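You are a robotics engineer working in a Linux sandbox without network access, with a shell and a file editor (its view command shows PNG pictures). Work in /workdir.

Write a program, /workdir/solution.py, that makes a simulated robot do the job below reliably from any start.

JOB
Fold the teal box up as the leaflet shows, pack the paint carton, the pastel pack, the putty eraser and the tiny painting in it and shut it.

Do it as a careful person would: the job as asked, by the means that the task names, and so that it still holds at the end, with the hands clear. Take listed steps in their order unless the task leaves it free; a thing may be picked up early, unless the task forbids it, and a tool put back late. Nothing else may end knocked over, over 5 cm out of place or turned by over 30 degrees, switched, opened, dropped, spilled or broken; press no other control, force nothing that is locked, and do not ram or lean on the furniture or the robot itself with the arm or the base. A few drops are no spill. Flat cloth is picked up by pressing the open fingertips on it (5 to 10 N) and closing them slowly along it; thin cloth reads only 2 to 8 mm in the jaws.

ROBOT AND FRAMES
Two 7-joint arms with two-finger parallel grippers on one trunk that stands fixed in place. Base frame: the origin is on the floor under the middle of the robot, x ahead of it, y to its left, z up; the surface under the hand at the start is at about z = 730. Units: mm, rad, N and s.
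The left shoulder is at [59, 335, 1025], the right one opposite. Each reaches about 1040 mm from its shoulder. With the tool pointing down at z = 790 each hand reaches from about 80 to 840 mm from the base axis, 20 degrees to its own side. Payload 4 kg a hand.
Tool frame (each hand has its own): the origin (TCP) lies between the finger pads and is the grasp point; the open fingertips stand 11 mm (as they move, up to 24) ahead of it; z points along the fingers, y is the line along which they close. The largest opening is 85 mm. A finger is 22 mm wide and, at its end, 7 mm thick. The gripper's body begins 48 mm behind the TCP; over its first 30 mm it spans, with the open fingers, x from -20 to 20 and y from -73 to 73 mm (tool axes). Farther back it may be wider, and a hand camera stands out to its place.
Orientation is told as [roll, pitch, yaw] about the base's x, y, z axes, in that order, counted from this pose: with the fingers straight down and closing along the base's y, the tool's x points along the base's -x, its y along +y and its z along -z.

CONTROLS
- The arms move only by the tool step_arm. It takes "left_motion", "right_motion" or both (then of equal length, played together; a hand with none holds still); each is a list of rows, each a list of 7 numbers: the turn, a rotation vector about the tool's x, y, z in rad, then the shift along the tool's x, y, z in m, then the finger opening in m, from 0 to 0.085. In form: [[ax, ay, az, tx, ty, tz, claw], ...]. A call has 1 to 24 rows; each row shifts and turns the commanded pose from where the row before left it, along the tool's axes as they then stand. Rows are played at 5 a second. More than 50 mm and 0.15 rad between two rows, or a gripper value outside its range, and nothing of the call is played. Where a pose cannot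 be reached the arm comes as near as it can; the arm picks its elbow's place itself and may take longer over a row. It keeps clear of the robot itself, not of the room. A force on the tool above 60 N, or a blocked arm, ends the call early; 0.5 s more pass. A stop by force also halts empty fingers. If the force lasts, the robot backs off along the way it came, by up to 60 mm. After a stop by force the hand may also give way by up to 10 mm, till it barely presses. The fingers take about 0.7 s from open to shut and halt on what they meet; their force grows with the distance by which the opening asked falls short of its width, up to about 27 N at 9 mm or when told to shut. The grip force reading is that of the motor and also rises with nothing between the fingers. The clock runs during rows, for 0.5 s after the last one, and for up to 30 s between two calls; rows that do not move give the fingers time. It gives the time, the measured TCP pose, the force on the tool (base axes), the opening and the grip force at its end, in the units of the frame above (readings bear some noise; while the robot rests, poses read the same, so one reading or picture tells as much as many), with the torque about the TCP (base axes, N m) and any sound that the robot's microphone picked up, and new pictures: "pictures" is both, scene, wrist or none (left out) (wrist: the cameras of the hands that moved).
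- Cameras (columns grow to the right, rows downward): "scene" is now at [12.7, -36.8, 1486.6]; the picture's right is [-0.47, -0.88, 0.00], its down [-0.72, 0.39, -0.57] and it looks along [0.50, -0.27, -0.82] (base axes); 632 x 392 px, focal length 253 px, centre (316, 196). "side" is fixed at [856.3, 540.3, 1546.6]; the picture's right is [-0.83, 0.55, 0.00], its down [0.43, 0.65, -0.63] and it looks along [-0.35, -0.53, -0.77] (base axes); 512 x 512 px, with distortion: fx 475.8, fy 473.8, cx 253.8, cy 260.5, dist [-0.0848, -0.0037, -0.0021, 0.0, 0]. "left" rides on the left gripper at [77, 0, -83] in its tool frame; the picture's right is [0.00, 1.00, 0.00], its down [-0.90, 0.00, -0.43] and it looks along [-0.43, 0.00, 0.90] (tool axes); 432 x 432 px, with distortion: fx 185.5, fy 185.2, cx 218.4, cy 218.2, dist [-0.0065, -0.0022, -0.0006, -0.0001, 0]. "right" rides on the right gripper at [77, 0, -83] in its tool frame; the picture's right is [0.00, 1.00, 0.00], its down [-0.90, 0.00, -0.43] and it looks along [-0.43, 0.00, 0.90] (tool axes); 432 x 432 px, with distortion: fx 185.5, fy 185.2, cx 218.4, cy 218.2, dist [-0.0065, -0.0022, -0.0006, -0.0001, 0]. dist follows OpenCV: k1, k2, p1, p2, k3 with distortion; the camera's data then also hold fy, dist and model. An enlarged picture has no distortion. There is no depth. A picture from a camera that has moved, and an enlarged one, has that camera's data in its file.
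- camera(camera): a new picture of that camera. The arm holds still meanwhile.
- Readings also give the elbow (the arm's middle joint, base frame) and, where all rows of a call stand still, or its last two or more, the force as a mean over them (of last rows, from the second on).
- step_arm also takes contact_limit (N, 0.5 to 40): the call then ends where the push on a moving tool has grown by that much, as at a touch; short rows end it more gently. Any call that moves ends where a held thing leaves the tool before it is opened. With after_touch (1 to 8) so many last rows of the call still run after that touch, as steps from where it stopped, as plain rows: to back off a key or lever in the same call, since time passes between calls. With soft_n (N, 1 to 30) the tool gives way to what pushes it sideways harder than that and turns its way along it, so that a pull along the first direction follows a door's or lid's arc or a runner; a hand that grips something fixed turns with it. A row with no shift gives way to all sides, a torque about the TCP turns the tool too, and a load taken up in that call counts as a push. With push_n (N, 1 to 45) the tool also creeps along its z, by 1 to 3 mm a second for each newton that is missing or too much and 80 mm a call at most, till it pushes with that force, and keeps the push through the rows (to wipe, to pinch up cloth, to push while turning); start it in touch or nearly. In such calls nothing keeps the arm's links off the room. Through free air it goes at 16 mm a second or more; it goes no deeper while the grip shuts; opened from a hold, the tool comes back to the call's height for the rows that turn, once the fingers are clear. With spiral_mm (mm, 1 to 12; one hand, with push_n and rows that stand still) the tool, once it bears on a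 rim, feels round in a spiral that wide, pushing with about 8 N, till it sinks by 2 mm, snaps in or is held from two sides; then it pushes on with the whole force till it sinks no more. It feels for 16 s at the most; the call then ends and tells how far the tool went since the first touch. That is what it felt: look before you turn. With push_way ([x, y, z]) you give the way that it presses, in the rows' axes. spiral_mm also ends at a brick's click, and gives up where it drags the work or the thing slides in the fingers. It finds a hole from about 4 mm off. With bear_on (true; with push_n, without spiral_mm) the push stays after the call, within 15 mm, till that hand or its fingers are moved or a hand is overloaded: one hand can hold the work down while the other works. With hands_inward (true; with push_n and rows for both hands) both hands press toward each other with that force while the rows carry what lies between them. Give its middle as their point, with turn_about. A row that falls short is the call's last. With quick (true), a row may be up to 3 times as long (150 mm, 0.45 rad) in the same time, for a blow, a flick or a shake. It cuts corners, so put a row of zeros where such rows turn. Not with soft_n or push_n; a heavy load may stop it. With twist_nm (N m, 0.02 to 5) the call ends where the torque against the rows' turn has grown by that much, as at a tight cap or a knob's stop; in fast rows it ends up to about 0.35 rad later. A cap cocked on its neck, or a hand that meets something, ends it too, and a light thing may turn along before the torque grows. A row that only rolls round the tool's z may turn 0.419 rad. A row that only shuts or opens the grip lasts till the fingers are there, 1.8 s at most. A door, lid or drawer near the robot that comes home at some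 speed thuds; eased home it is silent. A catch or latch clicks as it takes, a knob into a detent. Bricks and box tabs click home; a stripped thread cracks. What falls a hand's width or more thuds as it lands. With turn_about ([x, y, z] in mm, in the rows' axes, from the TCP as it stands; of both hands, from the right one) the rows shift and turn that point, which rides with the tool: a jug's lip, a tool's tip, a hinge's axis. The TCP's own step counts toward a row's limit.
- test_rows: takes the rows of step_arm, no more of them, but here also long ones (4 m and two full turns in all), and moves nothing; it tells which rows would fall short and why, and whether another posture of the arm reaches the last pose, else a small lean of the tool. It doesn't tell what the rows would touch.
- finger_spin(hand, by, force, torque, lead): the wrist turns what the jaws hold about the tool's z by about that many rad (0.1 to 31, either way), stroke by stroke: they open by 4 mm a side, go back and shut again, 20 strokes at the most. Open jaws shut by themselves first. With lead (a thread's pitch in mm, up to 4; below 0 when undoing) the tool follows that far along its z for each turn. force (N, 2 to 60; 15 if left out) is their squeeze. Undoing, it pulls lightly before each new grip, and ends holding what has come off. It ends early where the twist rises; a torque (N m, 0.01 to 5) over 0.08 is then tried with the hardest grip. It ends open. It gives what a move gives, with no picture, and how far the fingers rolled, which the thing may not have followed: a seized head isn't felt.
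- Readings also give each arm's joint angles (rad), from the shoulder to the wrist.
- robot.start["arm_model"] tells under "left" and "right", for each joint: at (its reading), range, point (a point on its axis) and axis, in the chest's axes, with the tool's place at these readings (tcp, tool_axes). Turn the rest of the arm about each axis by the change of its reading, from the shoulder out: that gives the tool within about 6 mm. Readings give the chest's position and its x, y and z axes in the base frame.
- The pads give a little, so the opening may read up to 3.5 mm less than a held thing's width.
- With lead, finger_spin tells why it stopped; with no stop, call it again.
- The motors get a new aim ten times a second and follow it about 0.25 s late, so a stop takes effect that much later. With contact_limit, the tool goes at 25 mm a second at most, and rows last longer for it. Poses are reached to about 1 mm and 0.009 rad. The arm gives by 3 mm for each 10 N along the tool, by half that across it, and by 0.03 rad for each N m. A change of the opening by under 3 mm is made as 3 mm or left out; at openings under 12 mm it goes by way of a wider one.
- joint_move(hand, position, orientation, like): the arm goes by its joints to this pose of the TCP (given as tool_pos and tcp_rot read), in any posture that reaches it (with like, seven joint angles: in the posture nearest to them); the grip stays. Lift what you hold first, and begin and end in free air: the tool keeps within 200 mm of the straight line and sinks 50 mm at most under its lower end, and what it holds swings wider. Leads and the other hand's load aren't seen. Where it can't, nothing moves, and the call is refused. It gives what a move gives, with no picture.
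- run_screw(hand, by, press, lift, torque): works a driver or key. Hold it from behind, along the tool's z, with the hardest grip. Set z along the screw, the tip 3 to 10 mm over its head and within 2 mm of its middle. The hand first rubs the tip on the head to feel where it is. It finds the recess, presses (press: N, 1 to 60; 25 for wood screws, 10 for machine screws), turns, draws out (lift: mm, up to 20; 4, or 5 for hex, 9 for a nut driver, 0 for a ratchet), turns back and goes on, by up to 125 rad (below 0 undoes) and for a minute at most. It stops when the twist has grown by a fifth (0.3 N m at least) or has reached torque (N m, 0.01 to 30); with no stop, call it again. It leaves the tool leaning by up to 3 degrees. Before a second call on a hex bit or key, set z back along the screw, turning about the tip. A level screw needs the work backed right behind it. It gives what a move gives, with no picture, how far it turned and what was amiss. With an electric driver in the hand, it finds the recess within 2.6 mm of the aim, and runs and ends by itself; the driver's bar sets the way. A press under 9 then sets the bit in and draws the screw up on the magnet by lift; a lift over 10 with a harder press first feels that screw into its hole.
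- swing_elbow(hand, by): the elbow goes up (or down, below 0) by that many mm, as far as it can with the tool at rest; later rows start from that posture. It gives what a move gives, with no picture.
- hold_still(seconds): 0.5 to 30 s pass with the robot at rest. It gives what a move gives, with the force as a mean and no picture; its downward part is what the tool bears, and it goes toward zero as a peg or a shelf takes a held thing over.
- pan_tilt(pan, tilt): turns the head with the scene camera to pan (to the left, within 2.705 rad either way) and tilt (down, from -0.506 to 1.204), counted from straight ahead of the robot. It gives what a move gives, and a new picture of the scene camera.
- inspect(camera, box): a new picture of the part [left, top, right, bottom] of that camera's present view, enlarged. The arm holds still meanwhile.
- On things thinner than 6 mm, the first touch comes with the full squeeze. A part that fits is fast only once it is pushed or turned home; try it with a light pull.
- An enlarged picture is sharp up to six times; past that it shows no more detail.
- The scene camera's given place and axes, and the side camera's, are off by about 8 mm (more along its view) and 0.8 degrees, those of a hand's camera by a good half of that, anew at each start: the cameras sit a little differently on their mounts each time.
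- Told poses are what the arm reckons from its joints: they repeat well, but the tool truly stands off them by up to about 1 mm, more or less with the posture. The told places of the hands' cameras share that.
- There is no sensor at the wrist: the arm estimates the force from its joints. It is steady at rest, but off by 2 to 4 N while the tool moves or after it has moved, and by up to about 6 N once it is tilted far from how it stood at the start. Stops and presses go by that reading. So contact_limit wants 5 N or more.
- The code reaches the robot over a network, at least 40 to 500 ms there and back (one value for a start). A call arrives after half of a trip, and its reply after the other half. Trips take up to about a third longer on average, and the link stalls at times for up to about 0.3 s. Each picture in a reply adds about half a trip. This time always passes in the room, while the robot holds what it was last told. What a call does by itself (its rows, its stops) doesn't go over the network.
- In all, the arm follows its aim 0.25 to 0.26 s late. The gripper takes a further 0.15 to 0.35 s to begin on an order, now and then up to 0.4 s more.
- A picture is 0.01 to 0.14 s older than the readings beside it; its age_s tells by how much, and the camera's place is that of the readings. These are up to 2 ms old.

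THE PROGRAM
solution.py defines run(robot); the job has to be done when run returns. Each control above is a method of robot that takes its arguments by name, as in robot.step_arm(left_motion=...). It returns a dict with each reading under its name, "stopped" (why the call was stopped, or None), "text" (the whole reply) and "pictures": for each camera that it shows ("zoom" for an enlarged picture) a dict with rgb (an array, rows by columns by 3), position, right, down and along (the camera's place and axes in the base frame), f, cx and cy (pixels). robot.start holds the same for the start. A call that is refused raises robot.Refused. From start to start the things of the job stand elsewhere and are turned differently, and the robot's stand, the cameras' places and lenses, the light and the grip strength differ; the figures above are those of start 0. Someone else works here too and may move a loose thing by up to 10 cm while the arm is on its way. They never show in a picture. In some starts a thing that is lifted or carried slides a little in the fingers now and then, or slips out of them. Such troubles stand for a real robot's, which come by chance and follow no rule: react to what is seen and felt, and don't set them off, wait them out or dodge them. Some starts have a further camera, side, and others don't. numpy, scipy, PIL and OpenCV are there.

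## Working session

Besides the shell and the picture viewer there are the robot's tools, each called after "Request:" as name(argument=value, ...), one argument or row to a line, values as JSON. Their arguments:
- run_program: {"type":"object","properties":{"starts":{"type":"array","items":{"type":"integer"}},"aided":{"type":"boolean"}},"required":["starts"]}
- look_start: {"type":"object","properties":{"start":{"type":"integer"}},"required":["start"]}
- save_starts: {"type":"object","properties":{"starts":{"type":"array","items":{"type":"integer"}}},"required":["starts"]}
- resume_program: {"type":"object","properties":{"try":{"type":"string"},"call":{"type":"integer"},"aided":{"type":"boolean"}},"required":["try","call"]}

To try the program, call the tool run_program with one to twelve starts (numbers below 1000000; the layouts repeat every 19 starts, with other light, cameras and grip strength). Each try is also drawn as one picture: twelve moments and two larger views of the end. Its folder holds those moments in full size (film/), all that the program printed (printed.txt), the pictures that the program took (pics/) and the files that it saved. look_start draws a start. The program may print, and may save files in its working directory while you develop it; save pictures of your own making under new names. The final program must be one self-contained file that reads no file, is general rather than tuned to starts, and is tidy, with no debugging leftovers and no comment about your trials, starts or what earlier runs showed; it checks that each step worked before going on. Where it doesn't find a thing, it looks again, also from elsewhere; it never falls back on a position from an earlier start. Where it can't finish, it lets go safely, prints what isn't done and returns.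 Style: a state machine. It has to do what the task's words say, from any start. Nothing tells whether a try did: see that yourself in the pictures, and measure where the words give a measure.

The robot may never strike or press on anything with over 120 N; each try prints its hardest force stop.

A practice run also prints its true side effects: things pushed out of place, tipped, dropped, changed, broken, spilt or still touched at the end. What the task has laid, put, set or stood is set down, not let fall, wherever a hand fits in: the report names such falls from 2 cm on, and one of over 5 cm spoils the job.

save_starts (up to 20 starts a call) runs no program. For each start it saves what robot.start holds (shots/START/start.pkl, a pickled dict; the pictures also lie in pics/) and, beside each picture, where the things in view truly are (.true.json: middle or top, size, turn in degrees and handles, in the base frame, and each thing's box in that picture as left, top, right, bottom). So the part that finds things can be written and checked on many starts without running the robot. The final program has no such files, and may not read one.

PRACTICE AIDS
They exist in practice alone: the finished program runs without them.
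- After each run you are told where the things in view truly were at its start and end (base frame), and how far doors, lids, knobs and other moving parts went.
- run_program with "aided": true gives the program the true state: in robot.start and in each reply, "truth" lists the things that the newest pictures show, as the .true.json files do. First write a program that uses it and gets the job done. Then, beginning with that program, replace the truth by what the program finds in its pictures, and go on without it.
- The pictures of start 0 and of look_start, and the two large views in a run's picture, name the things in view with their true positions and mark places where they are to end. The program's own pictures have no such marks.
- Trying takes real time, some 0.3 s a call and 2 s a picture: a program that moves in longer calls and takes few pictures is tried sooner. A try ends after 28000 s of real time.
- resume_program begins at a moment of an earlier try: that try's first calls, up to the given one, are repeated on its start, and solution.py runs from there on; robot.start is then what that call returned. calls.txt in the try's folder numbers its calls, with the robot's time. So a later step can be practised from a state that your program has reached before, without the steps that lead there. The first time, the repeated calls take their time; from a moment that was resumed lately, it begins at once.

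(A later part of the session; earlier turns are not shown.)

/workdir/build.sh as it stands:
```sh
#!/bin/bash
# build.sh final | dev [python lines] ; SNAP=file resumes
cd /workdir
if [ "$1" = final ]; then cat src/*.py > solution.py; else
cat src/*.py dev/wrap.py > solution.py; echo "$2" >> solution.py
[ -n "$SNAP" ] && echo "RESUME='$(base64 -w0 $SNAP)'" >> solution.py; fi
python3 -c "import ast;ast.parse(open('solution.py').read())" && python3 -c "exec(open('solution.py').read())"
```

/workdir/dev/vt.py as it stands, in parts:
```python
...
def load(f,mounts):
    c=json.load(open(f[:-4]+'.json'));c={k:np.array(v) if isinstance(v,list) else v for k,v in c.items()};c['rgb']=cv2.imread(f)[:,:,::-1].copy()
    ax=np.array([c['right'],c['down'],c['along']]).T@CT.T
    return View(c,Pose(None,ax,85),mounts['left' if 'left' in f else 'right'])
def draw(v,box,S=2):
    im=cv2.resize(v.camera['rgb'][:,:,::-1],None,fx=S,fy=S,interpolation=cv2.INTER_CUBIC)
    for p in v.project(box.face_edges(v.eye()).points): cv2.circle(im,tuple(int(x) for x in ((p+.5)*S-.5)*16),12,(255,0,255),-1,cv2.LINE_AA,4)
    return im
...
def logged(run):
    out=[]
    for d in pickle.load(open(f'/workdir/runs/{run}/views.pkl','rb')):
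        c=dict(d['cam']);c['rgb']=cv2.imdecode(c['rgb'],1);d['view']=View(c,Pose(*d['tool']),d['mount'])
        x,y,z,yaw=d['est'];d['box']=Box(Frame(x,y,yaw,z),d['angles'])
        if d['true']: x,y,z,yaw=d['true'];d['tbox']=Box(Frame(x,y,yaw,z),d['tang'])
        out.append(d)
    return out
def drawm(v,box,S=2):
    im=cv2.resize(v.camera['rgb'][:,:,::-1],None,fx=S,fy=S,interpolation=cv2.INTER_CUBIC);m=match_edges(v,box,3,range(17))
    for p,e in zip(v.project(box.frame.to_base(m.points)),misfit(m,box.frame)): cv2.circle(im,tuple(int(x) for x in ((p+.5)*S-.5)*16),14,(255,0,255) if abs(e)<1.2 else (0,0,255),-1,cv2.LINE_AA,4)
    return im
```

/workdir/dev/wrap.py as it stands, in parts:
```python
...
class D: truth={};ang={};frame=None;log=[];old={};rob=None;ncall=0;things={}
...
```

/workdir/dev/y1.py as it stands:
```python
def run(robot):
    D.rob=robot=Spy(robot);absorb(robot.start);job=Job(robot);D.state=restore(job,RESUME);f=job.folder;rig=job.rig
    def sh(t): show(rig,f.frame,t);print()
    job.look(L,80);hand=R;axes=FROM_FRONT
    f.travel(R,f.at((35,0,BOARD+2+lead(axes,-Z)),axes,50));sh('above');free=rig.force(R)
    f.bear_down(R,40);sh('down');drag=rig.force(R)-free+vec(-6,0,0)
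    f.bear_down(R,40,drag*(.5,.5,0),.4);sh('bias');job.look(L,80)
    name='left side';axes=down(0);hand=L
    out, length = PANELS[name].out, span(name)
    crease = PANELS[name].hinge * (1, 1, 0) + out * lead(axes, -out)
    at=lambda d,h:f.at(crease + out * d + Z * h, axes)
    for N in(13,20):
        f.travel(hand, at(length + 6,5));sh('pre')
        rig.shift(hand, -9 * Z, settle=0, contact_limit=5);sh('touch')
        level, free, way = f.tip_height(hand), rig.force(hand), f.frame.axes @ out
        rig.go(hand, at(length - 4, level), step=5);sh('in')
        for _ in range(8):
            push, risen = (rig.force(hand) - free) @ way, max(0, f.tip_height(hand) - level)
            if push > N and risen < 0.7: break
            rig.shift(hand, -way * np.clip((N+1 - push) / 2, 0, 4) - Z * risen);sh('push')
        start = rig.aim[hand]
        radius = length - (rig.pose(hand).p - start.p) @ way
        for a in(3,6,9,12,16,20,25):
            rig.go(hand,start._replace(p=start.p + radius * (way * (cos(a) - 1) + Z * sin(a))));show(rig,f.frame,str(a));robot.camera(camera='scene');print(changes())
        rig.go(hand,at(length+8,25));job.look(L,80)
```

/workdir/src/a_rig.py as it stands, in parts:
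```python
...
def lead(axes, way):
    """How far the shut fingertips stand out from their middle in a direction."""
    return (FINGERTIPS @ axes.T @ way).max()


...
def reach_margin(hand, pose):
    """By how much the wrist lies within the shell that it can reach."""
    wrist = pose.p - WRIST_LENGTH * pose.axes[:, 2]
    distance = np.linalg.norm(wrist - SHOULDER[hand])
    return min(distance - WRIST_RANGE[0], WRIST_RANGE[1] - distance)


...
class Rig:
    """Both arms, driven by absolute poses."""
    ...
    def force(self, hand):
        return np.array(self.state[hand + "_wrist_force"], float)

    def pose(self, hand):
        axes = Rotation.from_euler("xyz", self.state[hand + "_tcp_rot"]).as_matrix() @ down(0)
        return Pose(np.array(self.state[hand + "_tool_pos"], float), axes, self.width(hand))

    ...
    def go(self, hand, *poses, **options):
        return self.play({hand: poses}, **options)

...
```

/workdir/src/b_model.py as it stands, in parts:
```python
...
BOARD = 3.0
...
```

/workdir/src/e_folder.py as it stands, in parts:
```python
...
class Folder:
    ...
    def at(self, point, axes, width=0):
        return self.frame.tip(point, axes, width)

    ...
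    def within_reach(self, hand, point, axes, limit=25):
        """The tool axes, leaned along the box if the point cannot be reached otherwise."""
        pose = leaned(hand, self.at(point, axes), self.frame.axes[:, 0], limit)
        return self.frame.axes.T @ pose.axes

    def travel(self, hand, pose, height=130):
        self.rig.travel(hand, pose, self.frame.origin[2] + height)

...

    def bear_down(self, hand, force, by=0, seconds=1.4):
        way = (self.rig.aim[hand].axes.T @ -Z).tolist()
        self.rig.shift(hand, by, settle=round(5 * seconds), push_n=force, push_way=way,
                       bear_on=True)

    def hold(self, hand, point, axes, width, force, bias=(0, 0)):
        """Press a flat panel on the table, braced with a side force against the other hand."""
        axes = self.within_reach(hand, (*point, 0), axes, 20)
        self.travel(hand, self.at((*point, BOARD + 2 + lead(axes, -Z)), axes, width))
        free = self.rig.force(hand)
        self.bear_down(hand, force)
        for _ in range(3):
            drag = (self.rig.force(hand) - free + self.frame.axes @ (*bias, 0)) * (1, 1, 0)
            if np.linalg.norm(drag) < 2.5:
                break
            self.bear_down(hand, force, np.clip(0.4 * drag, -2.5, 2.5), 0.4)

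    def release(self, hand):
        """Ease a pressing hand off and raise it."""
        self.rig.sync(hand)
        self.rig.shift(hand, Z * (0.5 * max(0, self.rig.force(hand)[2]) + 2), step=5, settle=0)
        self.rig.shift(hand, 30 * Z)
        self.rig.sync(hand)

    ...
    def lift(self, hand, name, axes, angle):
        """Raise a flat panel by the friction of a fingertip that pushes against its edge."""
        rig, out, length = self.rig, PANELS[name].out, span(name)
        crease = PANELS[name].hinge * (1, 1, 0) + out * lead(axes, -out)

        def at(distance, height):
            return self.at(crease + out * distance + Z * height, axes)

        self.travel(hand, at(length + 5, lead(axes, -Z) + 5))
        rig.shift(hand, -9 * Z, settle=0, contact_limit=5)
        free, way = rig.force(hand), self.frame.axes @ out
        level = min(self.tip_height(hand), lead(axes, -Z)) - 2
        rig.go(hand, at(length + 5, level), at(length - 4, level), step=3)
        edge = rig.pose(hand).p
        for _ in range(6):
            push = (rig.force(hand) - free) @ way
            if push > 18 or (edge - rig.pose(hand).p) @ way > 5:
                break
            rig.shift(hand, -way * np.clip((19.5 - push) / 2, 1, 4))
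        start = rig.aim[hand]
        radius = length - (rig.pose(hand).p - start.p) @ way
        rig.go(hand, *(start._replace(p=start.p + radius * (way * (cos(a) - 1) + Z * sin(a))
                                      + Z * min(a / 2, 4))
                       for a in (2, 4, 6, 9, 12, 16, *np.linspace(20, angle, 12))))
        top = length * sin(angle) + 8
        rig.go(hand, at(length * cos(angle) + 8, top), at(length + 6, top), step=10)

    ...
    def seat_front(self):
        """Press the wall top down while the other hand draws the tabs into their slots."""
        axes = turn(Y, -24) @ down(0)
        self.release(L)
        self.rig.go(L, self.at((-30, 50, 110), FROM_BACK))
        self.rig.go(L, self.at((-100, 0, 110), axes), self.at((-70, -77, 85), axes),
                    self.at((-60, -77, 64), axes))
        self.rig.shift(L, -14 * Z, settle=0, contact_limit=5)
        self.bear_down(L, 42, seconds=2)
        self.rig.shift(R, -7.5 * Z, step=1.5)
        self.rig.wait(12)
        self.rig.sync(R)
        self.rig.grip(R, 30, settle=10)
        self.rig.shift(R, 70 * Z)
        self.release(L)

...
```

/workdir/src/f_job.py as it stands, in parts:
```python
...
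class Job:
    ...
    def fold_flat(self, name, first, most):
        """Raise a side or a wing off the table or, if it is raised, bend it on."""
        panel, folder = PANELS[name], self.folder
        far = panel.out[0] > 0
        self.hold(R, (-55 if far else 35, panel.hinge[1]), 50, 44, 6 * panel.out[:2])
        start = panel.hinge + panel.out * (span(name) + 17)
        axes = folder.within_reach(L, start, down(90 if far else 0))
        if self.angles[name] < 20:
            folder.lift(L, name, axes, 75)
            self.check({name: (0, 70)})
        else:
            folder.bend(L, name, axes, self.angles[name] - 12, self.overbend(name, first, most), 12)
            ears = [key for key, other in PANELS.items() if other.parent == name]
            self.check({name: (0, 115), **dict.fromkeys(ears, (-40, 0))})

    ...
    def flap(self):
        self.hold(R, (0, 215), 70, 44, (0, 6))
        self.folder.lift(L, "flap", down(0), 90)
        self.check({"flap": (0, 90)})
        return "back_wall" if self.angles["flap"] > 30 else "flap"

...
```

Request:
resume_program(
  try="045_start38",
  call=171,
  aided=true,
)

```text
start 38: the program ran to its end; ended at 727 s after 104 calls; force stops 0; side effects: set box lid is still touched; picture: runs/046_start38/film.png
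truly, at the start (base frame, mm): teal box middle [501.0, 105.0, 731.0], turned -13.0 degrees; paint carton middle [368.0, -324.0, 740.0], turned 117.0 degrees; teal box inside top [501.0, 107.0, 733.0], turned -13.0 degrees; pastel pack middle [537.0, -263.0, 739.0], turned 101.0 degrees; putty eraser middle [642.0, -262.0, 738.0], turned -108.0 degrees; tiny painting middle [593.0, -140.0, 738.0], turned -158.0 degrees; teal box front wall middle [478.0, 2.0, 731.0], turned to -0.0 degrees (shut 90.0, open 0.0); teal box left side middle [378.0, 132.0, 731.0], turned to 0.0 degrees (shut 90.0, open 0.0); teal box wall top middle [472.0, -25.0, 731.0], turned to -0.0 degrees (shut 90.0, open 0.0); teal box left front ear middle [355.0, 28.0, 731.0], turned to -0.0 degrees (shut 90.0, open 0.0); teal box inner wall middle [466.0, -51.0, 731.0], turned to 0.0 degrees (shut 90.0, open 0.0); teal box back wall middle [524.0, 208.0, 731.0], turned to -0.0 degrees (shut 90.0, open 0.0); teal box right side middle [624.0, 78.0, 731.0], turned to 0.0 degrees (shut 90.0, open 0.0); teal box left back ear middle [401.0, 235.0, 731.0], turned to 0.0 degrees (shut 90.0, open 0.0); teal box right front ear middle [600.0, -27.0, 731.0], turned to -0.0 degrees (shut 90.0, open 0.0); teal box right back ear middle [646.0, 181.0, 731.0], turned to 0.0 degrees (shut 90.0, open 0.0)
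truly, at the end (base frame, mm): teal box middle [466.0, 65.0, 732.0], turned 0.0 degrees; paint carton middle [368.0, -324.0, 740.0], turned 117.0 degrees; teal box inside top [466.0, 67.0, 733.0], turned 0.0 degrees; pastel pack middle [537.0, -263.0, 739.0], turned 101.0 degrees; putty eraser middle [642.0, -262.0, 738.0], turned -108.0 degrees; tiny painting middle [593.0, -140.0, 738.0], turned -158.0 degrees; teal box lid middle [466.0, 271.0, 731.0], turned to 0.0 degrees (shut 90.0, open 0.0); teal box right lid wing middle [563.0, 274.0, 750.0], turned to 92.2 degrees (shut 90.0, open 0.0); teal box back wall middle [466.0, 171.0, 731.0], turned to -0.0 degrees (shut 90.0, open 0.0); teal box lid flap middle [467.0, 367.0, 732.0], turned to 0.2 degrees (shut 90.0, open 0.0); teal box right back ear middle [541.0, 144.0, 756.0], turned to 87.4 degrees (shut 90.0, open 0.0); teal box left lid wing middle [351.0, 275.0, 732.0], turned to 0.8 degrees (shut 90.0, open 0.0); teal box left back ear middle [391.0, 144.0, 756.0], turned to 87.9 degrees (shut 90.0, open 0.0); teal box right side middle [568.0, 65.0, 756.0], turned to 89.1 degrees (shut 90.0, open 0.0); teal box left side middle [364.0, 65.0, 756.0], turned to 89.1 degrees (shut 90.0, open 0.0); teal box inner wall middle [466.0, -10.0, 756.0], turned to 90.5 degrees (shut 90.0, open 0.0)
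truly, parts that move: teal box front wall turns from 90 (shut) to 0 (open) degrees: -0 at the start, -0.2 to 90.7 on the way, 89.4 at the end; teal box left side turns from 90 (shut) to 0 (open) degrees: 0 at the start, 0 to 91.2 on the way, 89.1 at the end; teal box wall top turns from 90 (shut) to 0 (open) degrees: -0 at the start, -0 to 89.4 on the way, 88.7 at the end; teal box left front ear turns from 90 (shut) to 0 (open) degrees: -0 at the start, -0 to 90.7 on the way, 89.6 at the end; teal box inner wall turns from 90 (shut) to 0 (open) degrees: 0 at the start, 0 to 126.9 on the way, 90.5 at the end; teal box back wall turns from 90 (shut) to 0 (open) degrees: -0 at the start, -1.8 to 0.5 on the way, -0 at the end; teal box right side turns from 90 (shut) to 0 (open) degrees: 0 at the start, 0 to 89.2 on the way, 89.1 at the end; teal box left back ear turns from 90 (shut) to 0 (open) degrees: 0 at the start, -26.9 to 150.7 on the way, 87.9 at the end

== front_wall #171 t445
   roll_front #178 l [-2.8 50.3  8.9] F[-1.7  0.3 38.8] w86 el476 | r [ 46.6 -75.9  16.3] F[2.4 3.  6.9] w12 el-51 | FW=91 LS=88 WT=53 LFE=90 IW=124 RS=87 LBE=-27 RFE=90 RBE=-10 [-0.2  1.3]
   NOTE 188 heard: click, click

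   seat_front #191 l [-60.3 -77.4  86.6] F[-0.2  0.8  0.1] w0 el90 | r [ 46.2 -77.4  78.1] F[ 1.4  1.  -0.2] w30 el-68 | WT=83 IW=96 [-1.2  0.3]
  #195 sh 0.80 mv [-0.2 -0.7] err [ 1. -1.] 0.6 |  | FW 86/89
  press_front #201 l [  9.4 400.6 259.8] F[-0.1 -0.4 -0.2] w85 el501 | r [ -0.8 -76.6  82.4] F[ 1.3  0.2 -0.8] w0 el-25 | WT=89 IW=90 RS=89 [-0.8  1.2]
== back_ears #202 t536
  #205 sh 0.71 mv [-2.2  0.9] err [-1.4 -0.4] 0.3 |  |
  #212 sh 0.74 mv [ 1.8 -0.1] err [ 0.3 -0.6] 0.4 |  |
  #221 sh 0.71 mv [-1.5 -0.2] err [-1.7 -0.6] 0.1 | RBE=88 | RBE 86/88
== back_ears #221 t585
  #230 sh 0.73 mv [0.6 0. ] err [-1.  -0.4] 0.2 | LBE=88 | LBE 89/88
== back_ears #230 t617
== wings #230 t617
  #236 sh 0.87 mv [-0.1 -2.9] err [ 1.1 -0.8] 0.3 |  |
  #243 sh 0.94 mv [0.3 0.8] err [ 1.  -1.1] 0.6 |  |
   lift (4.0,0.1 F0,2) (-1.3,0.0 F6,4) (-1.8,0.1 F11,1) (-2.3,0.9 F15,-0) (-2.8,1.4 F18,-0) (-3.2,2.4 F19,-0) (-28.7,37.4 F8,10)
  #254 sh 0.94 mv [0.3 0.2] err [ 1.3 -0.9] 0.6 | RWg=34 | RWg 26/34
== wings #254 t666
  #263 sh 0.92 mv [-0.4  0.2] err [ 1.  -0.9] 0.5 | RWg=92 | RWg 92/92
== wings #263 t700
  #270 sh 0.87 mv [ 0.2 -3.1] err [ 1.  -0.7] 0.4 |  |
   STOP 275 stopped in row 3 (right hand): the arm was blocked; the commanded pose is now the measured one

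 else FROM_BACK, width, force, bias)
  File "solution.py", line 900, in hold
    self.bear_down(hand, force, np.clip(0.4 * drag, -2.5, 2.5), 0.4)
  File "solution.py", line 887, in bear_down
    self.rig.shift(hand, by, settle=round(5 * seconds), push_n=force, push_way=way,
                   bear_on=True)
  File "solution.py", line 232, in shift
    return self.go(hand, aim._replace(p=aim.p + by), **options)
  File "solution.py", line 228, in go
    return self.play({hand: poses}, **options)
  File "solution.py", line 224, in play
    raise Jam(stopped or "a pose is out of reach")
<run_path>.Jam: stopped in row 3 (right hand): the arm was blocked; the commanded pose is now the measured one


END wings #275 t727 FW=89 LS=89 WT=89 LFE=90 IW=90 BW=-0 RS=89 LBE=88 RFE=90 RBE=88 LWg=1 FL=0 LID=0 RWg=92
```

```bash
cd /workdir && cat > dev/z1.py <<'E'
_play=Rig.play
def play(s,paths,*a,**k):
    try: return _play(s,paths,*a,**k)
    finally:
        h=list(paths)[0];print('\n  ',D.ncall,h,s.pose(h).p,'F',s.force(h),np.array(s.state[h+'_joint angles'])*57.3,'el',s.state[h+'_elbow'],f'm{reach_margin(h,s.pose(h)):.0f}',end='')
Rig.play=play
E
SNAP=runs/046_start38/snap_0263_wings.bin ./build.sh dev "$(cat dev/z1.py)"; python3 -c "
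import pickle;s=pickle.load(open('shots/0/start.pkl','rb'));print([[round(x*57.3) for x in j['range']] for j in s['arm_model']['right']['joints']] if 'joints' in s['arm_model']['right'] else s['arm_model']['right'])"
```

```text
{'at': [0.53163, 0.50283, 0.90792, 1.55299, -0.40649, 1.28543, -2.7098], 'range': [[-3.05433, 3.05433], [-2.19911, 2.19911], [-3.05433, 3.05433], [0.03491, 2.53073], [-3.05433, 3.05433], [-2.04204, 2.04204], [-3.05433, 3.05433]], 'point': [[60.0, -330.0, -128.4], [62.7, -334.6, 0.0], [153.3, -288.7, 184.3], [242.5, -231.7, 366.3], [426.0, -309.9, 305.3], [518.4, -352.3, 275.5], [518.6, -352.2, 108.1]], 'axis': [[0.0, 0.0, 1.0], [-0.5069, 0.862, 0.0], [-0.4154, -0.2443, -0.8762], [0.2835, 0.8805, -0.3798], [-0.8716, 0.4018, 0.2809], [0.4185, 0.9082, -0.0003], [-0.0005, 0.0006, 1.0]], 'slides': [False, False, False, False, False, False, False], 'tcp': [518.7, -352.3, -34.0], 'tool_axes': [[-1.0, 0.0, -0.0005], [0.0, 1.0, -0.0006], [0.0005, -0.0006, -1.0]]}
```

Request:
resume_program(
  try="046_start38",
  call=263,
  aided=true,
)

```text
start 38: the program ran to its end; ended at 727 s after 12 calls; force stops 0; side effects: set box lid is still touched; picture: runs/047_start38/film.png
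truly, at the start (base frame, mm): teal box middle [501.0, 105.0, 731.0], turned -13.0 degrees; paint carton middle [368.0, -324.0, 740.0], turned 117.0 degrees; teal box inside top [501.0, 107.0, 733.0], turned -13.0 degrees; pastel pack middle [537.0, -263.0, 739.0], turned 101.0 degrees; putty eraser middle [642.0, -262.0, 738.0], turned -108.0 degrees; tiny painting middle [593.0, -140.0, 738.0], turned -158.0 degrees; teal box front wall middle [478.0, 2.0, 731.0], turned to -0.0 degrees (shut 90.0, open 0.0); teal box left side middle [378.0, 132.0, 731.0], turned to 0.0 degrees (shut 90.0, open 0.0); teal box wall top middle [472.0, -25.0, 731.0], turned to -0.0 degrees (shut 90.0, open 0.0); teal box left front ear middle [355.0, 28.0, 731.0], turned to -0.0 degrees (shut 90.0, open 0.0); teal box inner wall middle [466.0, -51.0, 731.0], turned to 0.0 degrees (shut 90.0, open 0.0); teal box back wall middle [524.0, 208.0, 731.0], turned to -0.0 degrees (shut 90.0, open 0.0); teal box right side middle [624.0, 78.0, 731.0], turned to 0.0 degrees (shut 90.0, open 0.0); teal box left back ear middle [401.0, 235.0, 731.0], turned to 0.0 degrees (shut 90.0, open 0.0); teal box right front ear middle [600.0, -27.0, 731.0], turned to -0.0 degrees (shut 90.0, open 0.0); teal box right back ear middle [646.0, 181.0, 731.0], turned to 0.0 degrees (shut 90.0, open 0.0)
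truly, at the end (base frame, mm): teal box middle [467.0, 67.0, 732.0], turned -1.0 degrees; paint carton middle [368.0, -324.0, 740.0], turned 117.0 degrees; teal box inside top [467.0, 69.0, 733.0], turned -1.0 degrees; pastel pack middle [537.0, -263.0, 739.0], turned 101.0 degrees; putty eraser middle [642.0, -262.0, 738.0], turned -108.0 degrees; tiny painting middle [593.0, -140.0, 738.0], turned -158.0 degrees; teal box lid middle [469.0, 273.0, 731.0], turned to 0.0 degrees (shut 90.0, open 0.0); teal box right lid wing middle [565.0, 275.0, 750.0], turned to 92.2 degrees (shut 90.0, open 0.0); teal box back wall middle [468.0, 173.0, 731.0], turned to -0.0 degrees (shut 90.0, open 0.0); teal box lid flap middle [470.0, 369.0, 732.0], turned to 0.3 degrees (shut 90.0, open 0.0); teal box right back ear middle [543.0, 146.0, 756.0], turned to 87.4 degrees (shut 90.0, open 0.0); teal box left lid wing middle [354.0, 278.0, 732.0], turned to 0.8 degrees (shut 90.0, open 0.0); teal box left back ear middle [393.0, 147.0, 756.0], turned to 87.9 degrees (shut 90.0, open 0.0); teal box right side middle [569.0, 66.0, 756.0], turned to 89.1 degrees (shut 90.0, open 0.0); teal box left side middle [365.0, 68.0, 756.0], turned to 89.1 degrees (shut 90.0, open 0.0); teal box inner wall middle [466.0, -8.0, 756.0], turned to 90.5 degrees (shut 90.0, open 0.0)
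truly, parts that move: teal box front wall turns from 90 (shut) to 0 (open) degrees: -0 at the start, -0 to 90.7 on the way, 89.4 at the end; teal box left side turns from 90 (shut) to 0 (open) degrees: 0 at the start, 0 to 89.2 on the way, 89.1 at the end; teal box wall top turns from 90 (shut) to 0 (open) degrees: -0 at the start, -0 to 89.4 on the way, 88.7 at the end; teal box left front ear turns from 90 (shut) to 0 (open) degrees: -0 at the start, -0 to 90.7 on the way, 89.6 at the end; teal box inner wall turns from 90 (shut) to 0 (open) degrees: 0 at the start, 0 to 126.9 on the way, 90.5 at the end; teal box back wall turns from 90 (shut) to 0 (open) degrees: -0 at the start, -1.8 to 0.5 on the way, -0 at the end; teal box right side turns from 90 (shut) to 0 (open) degrees: 0 at the start, 0 to 89.2 on the way, 89.1 at the end; teal box left back ear turns from 90 (shut) to 0 (open) degrees: 0 at the start, -26.8 to 150.7 on the way, 87.9 at the end

== wings #263 t700
   265 right [410.  262.4 775.4] F [ 1.7  1.3 -2.2] [ 71.5  59.4  37.8  79.6 -74.2  48.8 -92.1] el [182.2, 12.9, 1234.9] m145
   266 right [409.5 262.6 805.7] F [1.7 2.  2.3] [ 72.1  56.7  39.1  79.1 -71.1  50.8 -95.2] el [174.8, 5.0, 1252.1] m143
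   267 right [ 466.2 -205.5  940.4] F [2.1 1.4 1.6] [ 58.1  31.9  62.5 101.  -30.6  66.4 -75.9] el [188.3, -142.2, 1379.0] m225
   268 right [ 466.1 -205.3  940.3] F [1.9 0.9 1.1] [ 58.6  31.7  62.8 101.5 -30.6  65.8 -76.5] el [184.9, -142.1, 1380.0] m223
   269 left [521.  349.8 974.9] F [-0.1  0.4  0.2] [-35.5  34.3 -54.2  87.9  28.6  72.5 156.9] el [245.0, 472.0, 1375.0] m193
  #270 sh 0.85 mv [ 0.7 -1.5] err [ 1.  -0.6] 0.0 | FW=89 LS=89 WT=89 LFE=90 IW=90 RS=89 LBE=88 RFE=90 RBE=88 RWg=92 |
   271 right [500.  260.4 759.3] F [ 1.4  3.2 -0.4] [ 62.6  67.5  40.   61.7 -69.3  56.8 -99.1] el [246.0, 13.1, 1182.0] m82
   272 right [502.2 262.4 754.1] F [ -7.  -10.5  41.4] [ 61.3  68.2  38.6  60.8 -69.7  56.6 -98.2] el [254.0, 11.0, 1177.1] m80
   273 right [501.2 262.4 753.7] F [-4.6 -7.9 41.9] [ 61.5  67.8  38.2  62.1 -70.3  55.5 -97.1] el [251.9, 10.0, 1180.0] m84
   274 right [500.  262.5 754. ] F [-1.7 -3.8 41.9] [ 61.9  67.3  37.9  63.4 -70.9  54.2 -96.2] el [250.0, 10.8, 1182.9] m88
   STOP 275 stopped in row 3 (right hand): the arm was blocked; the commanded pose is now the measured one

   275 right [500.1 261.8 756.6] F [-1.2 -0.4  6.6] [ 62.1  66.4  37.2  64.9 -70.9  52.7 -95.5] el [247.0, 9.2, 1190.1] m92
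  self.bear_down(hand, force, np.clip(0.4 * drag, -2.5, 2.5), 0.4)
  File "solution.py", line 887, in bear_down
    self.rig.shift(hand, by, settle=round(5 * seconds), push_n=force, push_way=way,
                   bear_on=True)
  File "solution.py", line 232, in shift
    return self.go(hand, aim._replace(p=aim.p + by), **options)
  File "solution.py", line 228, in go
    return self.play({hand: poses}, **options)
  File "solution.py", line 1580, in play
    try: return _play(s,paths,*a,**k)
  File "solution.py", line 224, in play
    raise Jam(stopped or "a pose is out of reach")
<run_path>.Jam: stopped in row 3 (right hand): the arm was blocked; the commanded pose is now the measured one


END wings #275 t727 FW=89 LS=89 WT=89 LFE=90 IW=90 BW=-0 RS=89 LBE=88 RFE=90 RBE=88 LWg=1 FL=0 LID=0 RWg=92
```

```bash
cd /workdir && python3 - <<'E'
p='src/e_folder.py';s=open(p).read()
a=s.index("    def bear_down(");b=s.index("    def release(")
s=s[:a]+'''    def bear_down(self, hand, force):
        way = (self.rig.aim[hand].axes.T @ -Z).tolist()
        self.rig.go(hand, self.rig.aim[hand], settle=8, push_n=force, push_way=way, bear_on=True)

    def hold(self, hand, point, axes, width, force):
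        """Press a flat panel on the table."""
        axes = self.within_reach(hand, (*point, 0), axes, 20)
        self.travel(hand, self.at((*point, BOARD + 2 + lead(axes, -Z)), axes, width))
        self.bear_down(hand, force)

'''+s[b:]
s=s.replace(", seconds=2)",")").replace("@ way > 5:","@ way > 7:").replace("for _ in range(6):\n            push","for _ in range(8):\n            push")
open(p,'w').write(s)
p='src/f_job.py';s=open(p).read()
s=s.replace("force, bias=(0, 0))","force)").replace("width, force, bias)","width, force)").replace(", 50, 44, 6 * panel.out[:2])",", 50, 44)").replace("70, 44, (0, 6))","70, 44)")
open(p,'w').write(s)
E
SNAP=runs/046_start38/snap_0263_wings.bin ./build.sh dev
```

```text
(no output)
```

Request:
resume_program(
  try="046_start38",
  call=263,
  aided=true,
)

```text
start 38: the program ran to its end; ended at 983 s after 121 calls; force stops 0; side effects: none; picture: runs/048_start38/film.png
truly, at the start (base frame, mm): teal box middle [501.0, 105.0, 731.0], turned -13.0 degrees; paint carton middle [368.0, -324.0, 740.0], turned 117.0 degrees; teal box inside top [501.0, 107.0, 733.0], turned -13.0 degrees; pastel pack middle [537.0, -263.0, 739.0], turned 101.0 degrees; putty eraser middle [642.0, -262.0, 738.0], turned -108.0 degrees; tiny painting middle [593.0, -140.0, 738.0], turned -158.0 degrees; teal box front wall middle [478.0, 2.0, 731.0], turned to -0.0 degrees (shut 90.0, open 0.0); teal box left side middle [378.0, 132.0, 731.0], turned to 0.0 degrees (shut 90.0, open 0.0); teal box wall top middle [472.0, -25.0, 731.0], turned to -0.0 degrees (shut 90.0, open 0.0); teal box left front ear middle [355.0, 28.0, 731.0], turned to -0.0 degrees (shut 90.0, open 0.0); teal box inner wall middle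 [466.0, -51.0, 731.0], turned to 0.0 degrees (shut 90.0, open 0.0); teal box back wall middle [524.0, 208.0, 731.0], turned to -0.0 degrees (shut 90.0, open 0.0); teal box right side middle [624.0, 78.0, 731.0], turned to 0.0 degrees (shut 90.0, open 0.0); teal box left back ear middle [401.0, 235.0, 731.0], turned to 0.0 degrees (shut 90.0, open 0.0); teal box right front ear middle [600.0, -27.0, 731.0], turned to -0.0 degrees (shut 90.0, open 0.0); teal box right back ear middle [646.0, 181.0, 731.0], turned to 0.0 degrees (shut 90.0, open 0.0)
truly, at the end (base frame, mm): teal box middle [476.0, 68.0, 731.0], turned 0.0 degrees; paint carton middle [368.0, -324.0, 740.0], turned 117.0 degrees; teal box inside top [476.0, 70.0, 733.0], turned 0.0 degrees; pastel pack middle [537.0, -263.0, 739.0], turned 101.0 degrees; putty eraser middle [642.0, -262.0, 738.0], turned -108.0 degrees; tiny painting middle [593.0, -140.0, 738.0], turned -158.0 degrees; teal box lid flap middle [475.0, 297.0, 887.0], turned to 47.5 degrees (shut 90.0, open 0.0); teal box lid middle [476.0, 241.0, 816.0], turned to 0.1 degrees (shut 90.0, open 0.0); teal box left lid wing middle [380.0, 231.0, 832.0], turned to 95.4 degrees (shut 90.0, open 0.0); teal box right lid wing middle [572.0, 232.0, 832.0], turned to 91.7 degrees (shut 90.0, open 0.0); teal box left front ear middle [404.0, -11.0, 756.0], turned to 89.6 degrees (shut 90.0, open 0.0); teal box wall top middle [477.0, -11.0, 780.0], turned to 88.3 degrees (shut 90.0, open 0.0); teal box front wall middle [477.0, -14.0, 756.0], turned to 89.4 degrees (shut 90.0, open 0.0); teal box inner wall middle [477.0, -7.0, 756.0], turned to 90.8 degrees (shut 90.0, open 0.0); teal box back wall middle [476.0, 167.0, 748.0], turned to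 42.5 degrees (shut 90.0, open 0.0); teal box left back ear middle [401.0, 147.0, 756.0], turned to 88.0 degrees (shut 90.0, open 0.0)
truly, parts that move: teal box front wall turns from 90 (shut) to 0 (open) degrees: -0 at the start, -0 to 89.4 on the way, 89.4 at the end; teal box left side turns from 90 (shut) to 0 (open) degrees: 0 at the start, 0 to 89.1 on the way, 89.1 at the end; teal box wall top turns from 90 (shut) to 0 (open) degrees: -0 at the start, -0 to 88.7 on the way, 88.3 at the end; teal box left front ear turns from 90 (shut) to 0 (open) degrees: -0 at the start, -0 to 89.6 on the way, 89.6 at the end; teal box inner wall turns from 90 (shut) to 0 (open) degrees: 0 at the start, 0 to 90.8 on the way, 90.8 at the end; teal box back wall turns from 90 (shut) to 0 (open) degrees: -0 at the start, -0.2 to 90.6 on the way, 42.5 at the end; teal box right side turns from 90 (shut) to 0 (open) degrees: 0 at the start, 0 to 89.1 on the way, 89.1 at the end; teal box left back ear turns from 90 (shut) to 0 (open) degrees: 0 at the start, 0 to 90.1 on the way, 88 at the end
 |
  #305 sh 0.76 mv [0.2 0.9] err [ 0.7 -0.7] 0.4 |  |
   lift (4.2,-0.1 F0,2) (-0.3,0.0 F5,5) (-0.9,0.1 F10,5) (-1.2,0.1 F15,5) (-1.6,0.1 F18,5) (-1.9,0.2 F19,4) (-39.6,38.6 F6,21)
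  #316 sh 0.72 mv [0.5 0.6] err [ 1.3 -0.1] 0.5 | FL=44 | FL 43/44
== back_wall #316 t822
  #323 sh 0.66 mv [-2.   0.1] err [-1.2 -0.1] 0.1 |  |
  #327 sh 0.70 mv [1.2 0.2] err [-0.3 -0.3] 0.6 |  |
        pinch #330 l [  0.2 283.3  13.4] F[1.2 3.2 2.9] w3 el492 | r [  0.1 -23.9   7.8] F[-5.6 -1.8 28.8] w86 el-81 | 
   raise_back #335 l [ -0.1 255.7 168.2] F[0.2 0.5 0.2] w60 el474 | r [  1.  -22.7   7.7] F[-3.6 -0.  29.2] w86 el-81 | BW=18 FL=48 [1.3 1.5]
    push_back #339 l [ 0.9 83.9 58.3] F[-1.2  4.2  4.5] w0 el685 | r [  1.4 -22.5   7.7] F[-2.8  0.3 29. ] w86 el-81 | BW=91 LBE=90 RBE=90 LID=6 [1.5 1.7]
   leave_back #342 l [  0.4 323.6 123.8] F[-0.9 -1.9 -1. ] w0 el736 | r [  1.9 -22.6   7.8] F[-2.3  0.4 29. ] w86 el-81 | 
  #348 sh 0.63 mv [ 2.3 -0.5] err [ 1.1 -1.2] 0.2 | BW=42 LBE=88 LID=0 | BW 33/42 LID 14/0
== pack #348 t910
  #350 sh 0.64 mv [-0.2 -0.1] err [ 0.8 -1.3] 0.4 |  |
  spot paint carton q 0.53 (array([ 371., -334.]), -62) err [  3. -10.] 0.5
== pack #352 t917
  #354 sh 0.64 mv [-0.1 -0.1] err [ 0.7 -1.4] 0.4 |  |
  spot paint carton q 0.50 (array([ 371.5, -335. ]), -62) err [  3.5 -11. ] 0.5
== pack #356 t925
  #358 sh 0.63 mv [0.5 0.2] err [ 1.2 -1.2] 0.4 |  |
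  spot paint carton q 0.48 (array([ 371.5, -335. ]), -62) err [  3.5 -11. ] 0.5
== pack #360 t933
  #362 sh 0.63 mv [-0.2  0.1] err [ 1.  -1.1] 0.5 |  |
  spot paint carton q 0.53 (array([ 371.5, -335. ]), -62) err [  3.5 -11. ] 0.5
== pack #364 t941
  #366 sh 0.60 mv [-0.2 -0.2] err [ 0.9 -1.2] 0.5 |  |
  spot paint carton q 0.52 (array([ 371., -334.]), -62) err [  3. -10.] 0.5
== pack #368 t950
  #370 sh 0.60 mv [0.2 0.1] err [ 1.  -1.1] 0.4 |  |
  spot paint carton q 0.47 (array([ 371. , -334.5]), -62) err [  3.  -10.5] 0.5
== pack #372 t958
  #374 sh 0.58 mv [-0.1 -0. ] err [ 1.  -1.2] 0.4 |  |
  spot paint carton q 0.55 (array([ 371. , -334.5]), -62) err [  3.  -10.5] 1.0
== pack #376 t966
  #378 sh 0.62 mv [-0.1 -0.2] err [ 0.9 -1.3] 0.5 |  |
  spot paint carton q 0.48 (array([ 371., -334.]), -62) err [  3. -10.] 0.5
== pack #380 t974
  #382 sh 0.61 mv [-0.3 -0. ] err [ 0.6 -1.4] 0.4 |  |
  spot paint carton q 0.48 (array([ 371.5, -335. ]), -62) err [  3.5 -11. ] 0.5
== pack #384 t982
END pack #384 t982 FW=89 LS=89 WT=88 LFE=90 IW=91 BW=42 RS=89 LBE=88 RFE=90 RBE=90 LWg=95 FL=48 LID=0 RWg=92
```

```bash
cd /workdir && head -12 runs/048_start38/printed.txt && cat > dev/t1.py <<'E'
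exec(open('dev/vt.py').read())
lg=logged('048_start38');d=[x for x in lg if x['call']==352][0];v=d['view'];e=[x for x in lg if x['call']==350][0]
a=cv2.resize(v.camera['rgb'][:,:,::-1],None,fx=1.5,fy=1.5);b=cv2.resize(np.dstack([v.thing,v.thing,np.maximum(v.thing,v.hues['red'])])*255,None,fx=1.5,fy=1.5).astype(np.uint8)
cv2.imwrite('/tmp/a.png',np.vstack([np.hstack([a,b]),np.hstack([drawm(e['view'],e['box'],1.5),draw(e['view'],e['tbox'],1.5)])]))
E
python3 dev/t1.py
```

```text
== wings #263 t700
  #270 sh 0.87 mv [ 0.8 -1.6] err [ 0.8 -0.5] 0.4 | FW=89 LS=89 WT=89 LFE=90 IW=90 RS=89 LBE=88 RFE=90 RBE=88 RWg=92 |
  #274 sh 0.92 mv [-1.4  0.9] err [-1.3 -1.2] 0.1 |  |
   lift (4.0,0.2 F0,3) (0.8,0.2 F7,12) (-0.8,0.1 F11,13) (-1.0,0.2 F17,15) (-1.8,0.5 F17,15) (-2.4,0.5 F19,16) (-30.6,29.0 F7,4)
  #285 sh 0.87 mv [12.2  4.6] err [-0.3 -0.8] 0.0 | LWg=31 | LWg 26/31
== wings #285 t746
  #294 sh 0.85 mv [-0.1  0.3] err [-0.9 -0.6] 0.1 | LWg=96 | LWg 96/96
== wings #294 t778
== flap #294 t778
  #301 sh 0.86 mv [-1.8 -3.4] err [ 1.3 -0.9] 0.4 |  |
  #305 sh 0.76 mv [0.2 0.9] err [ 0.7 -0.7] 0.4 |  |
```

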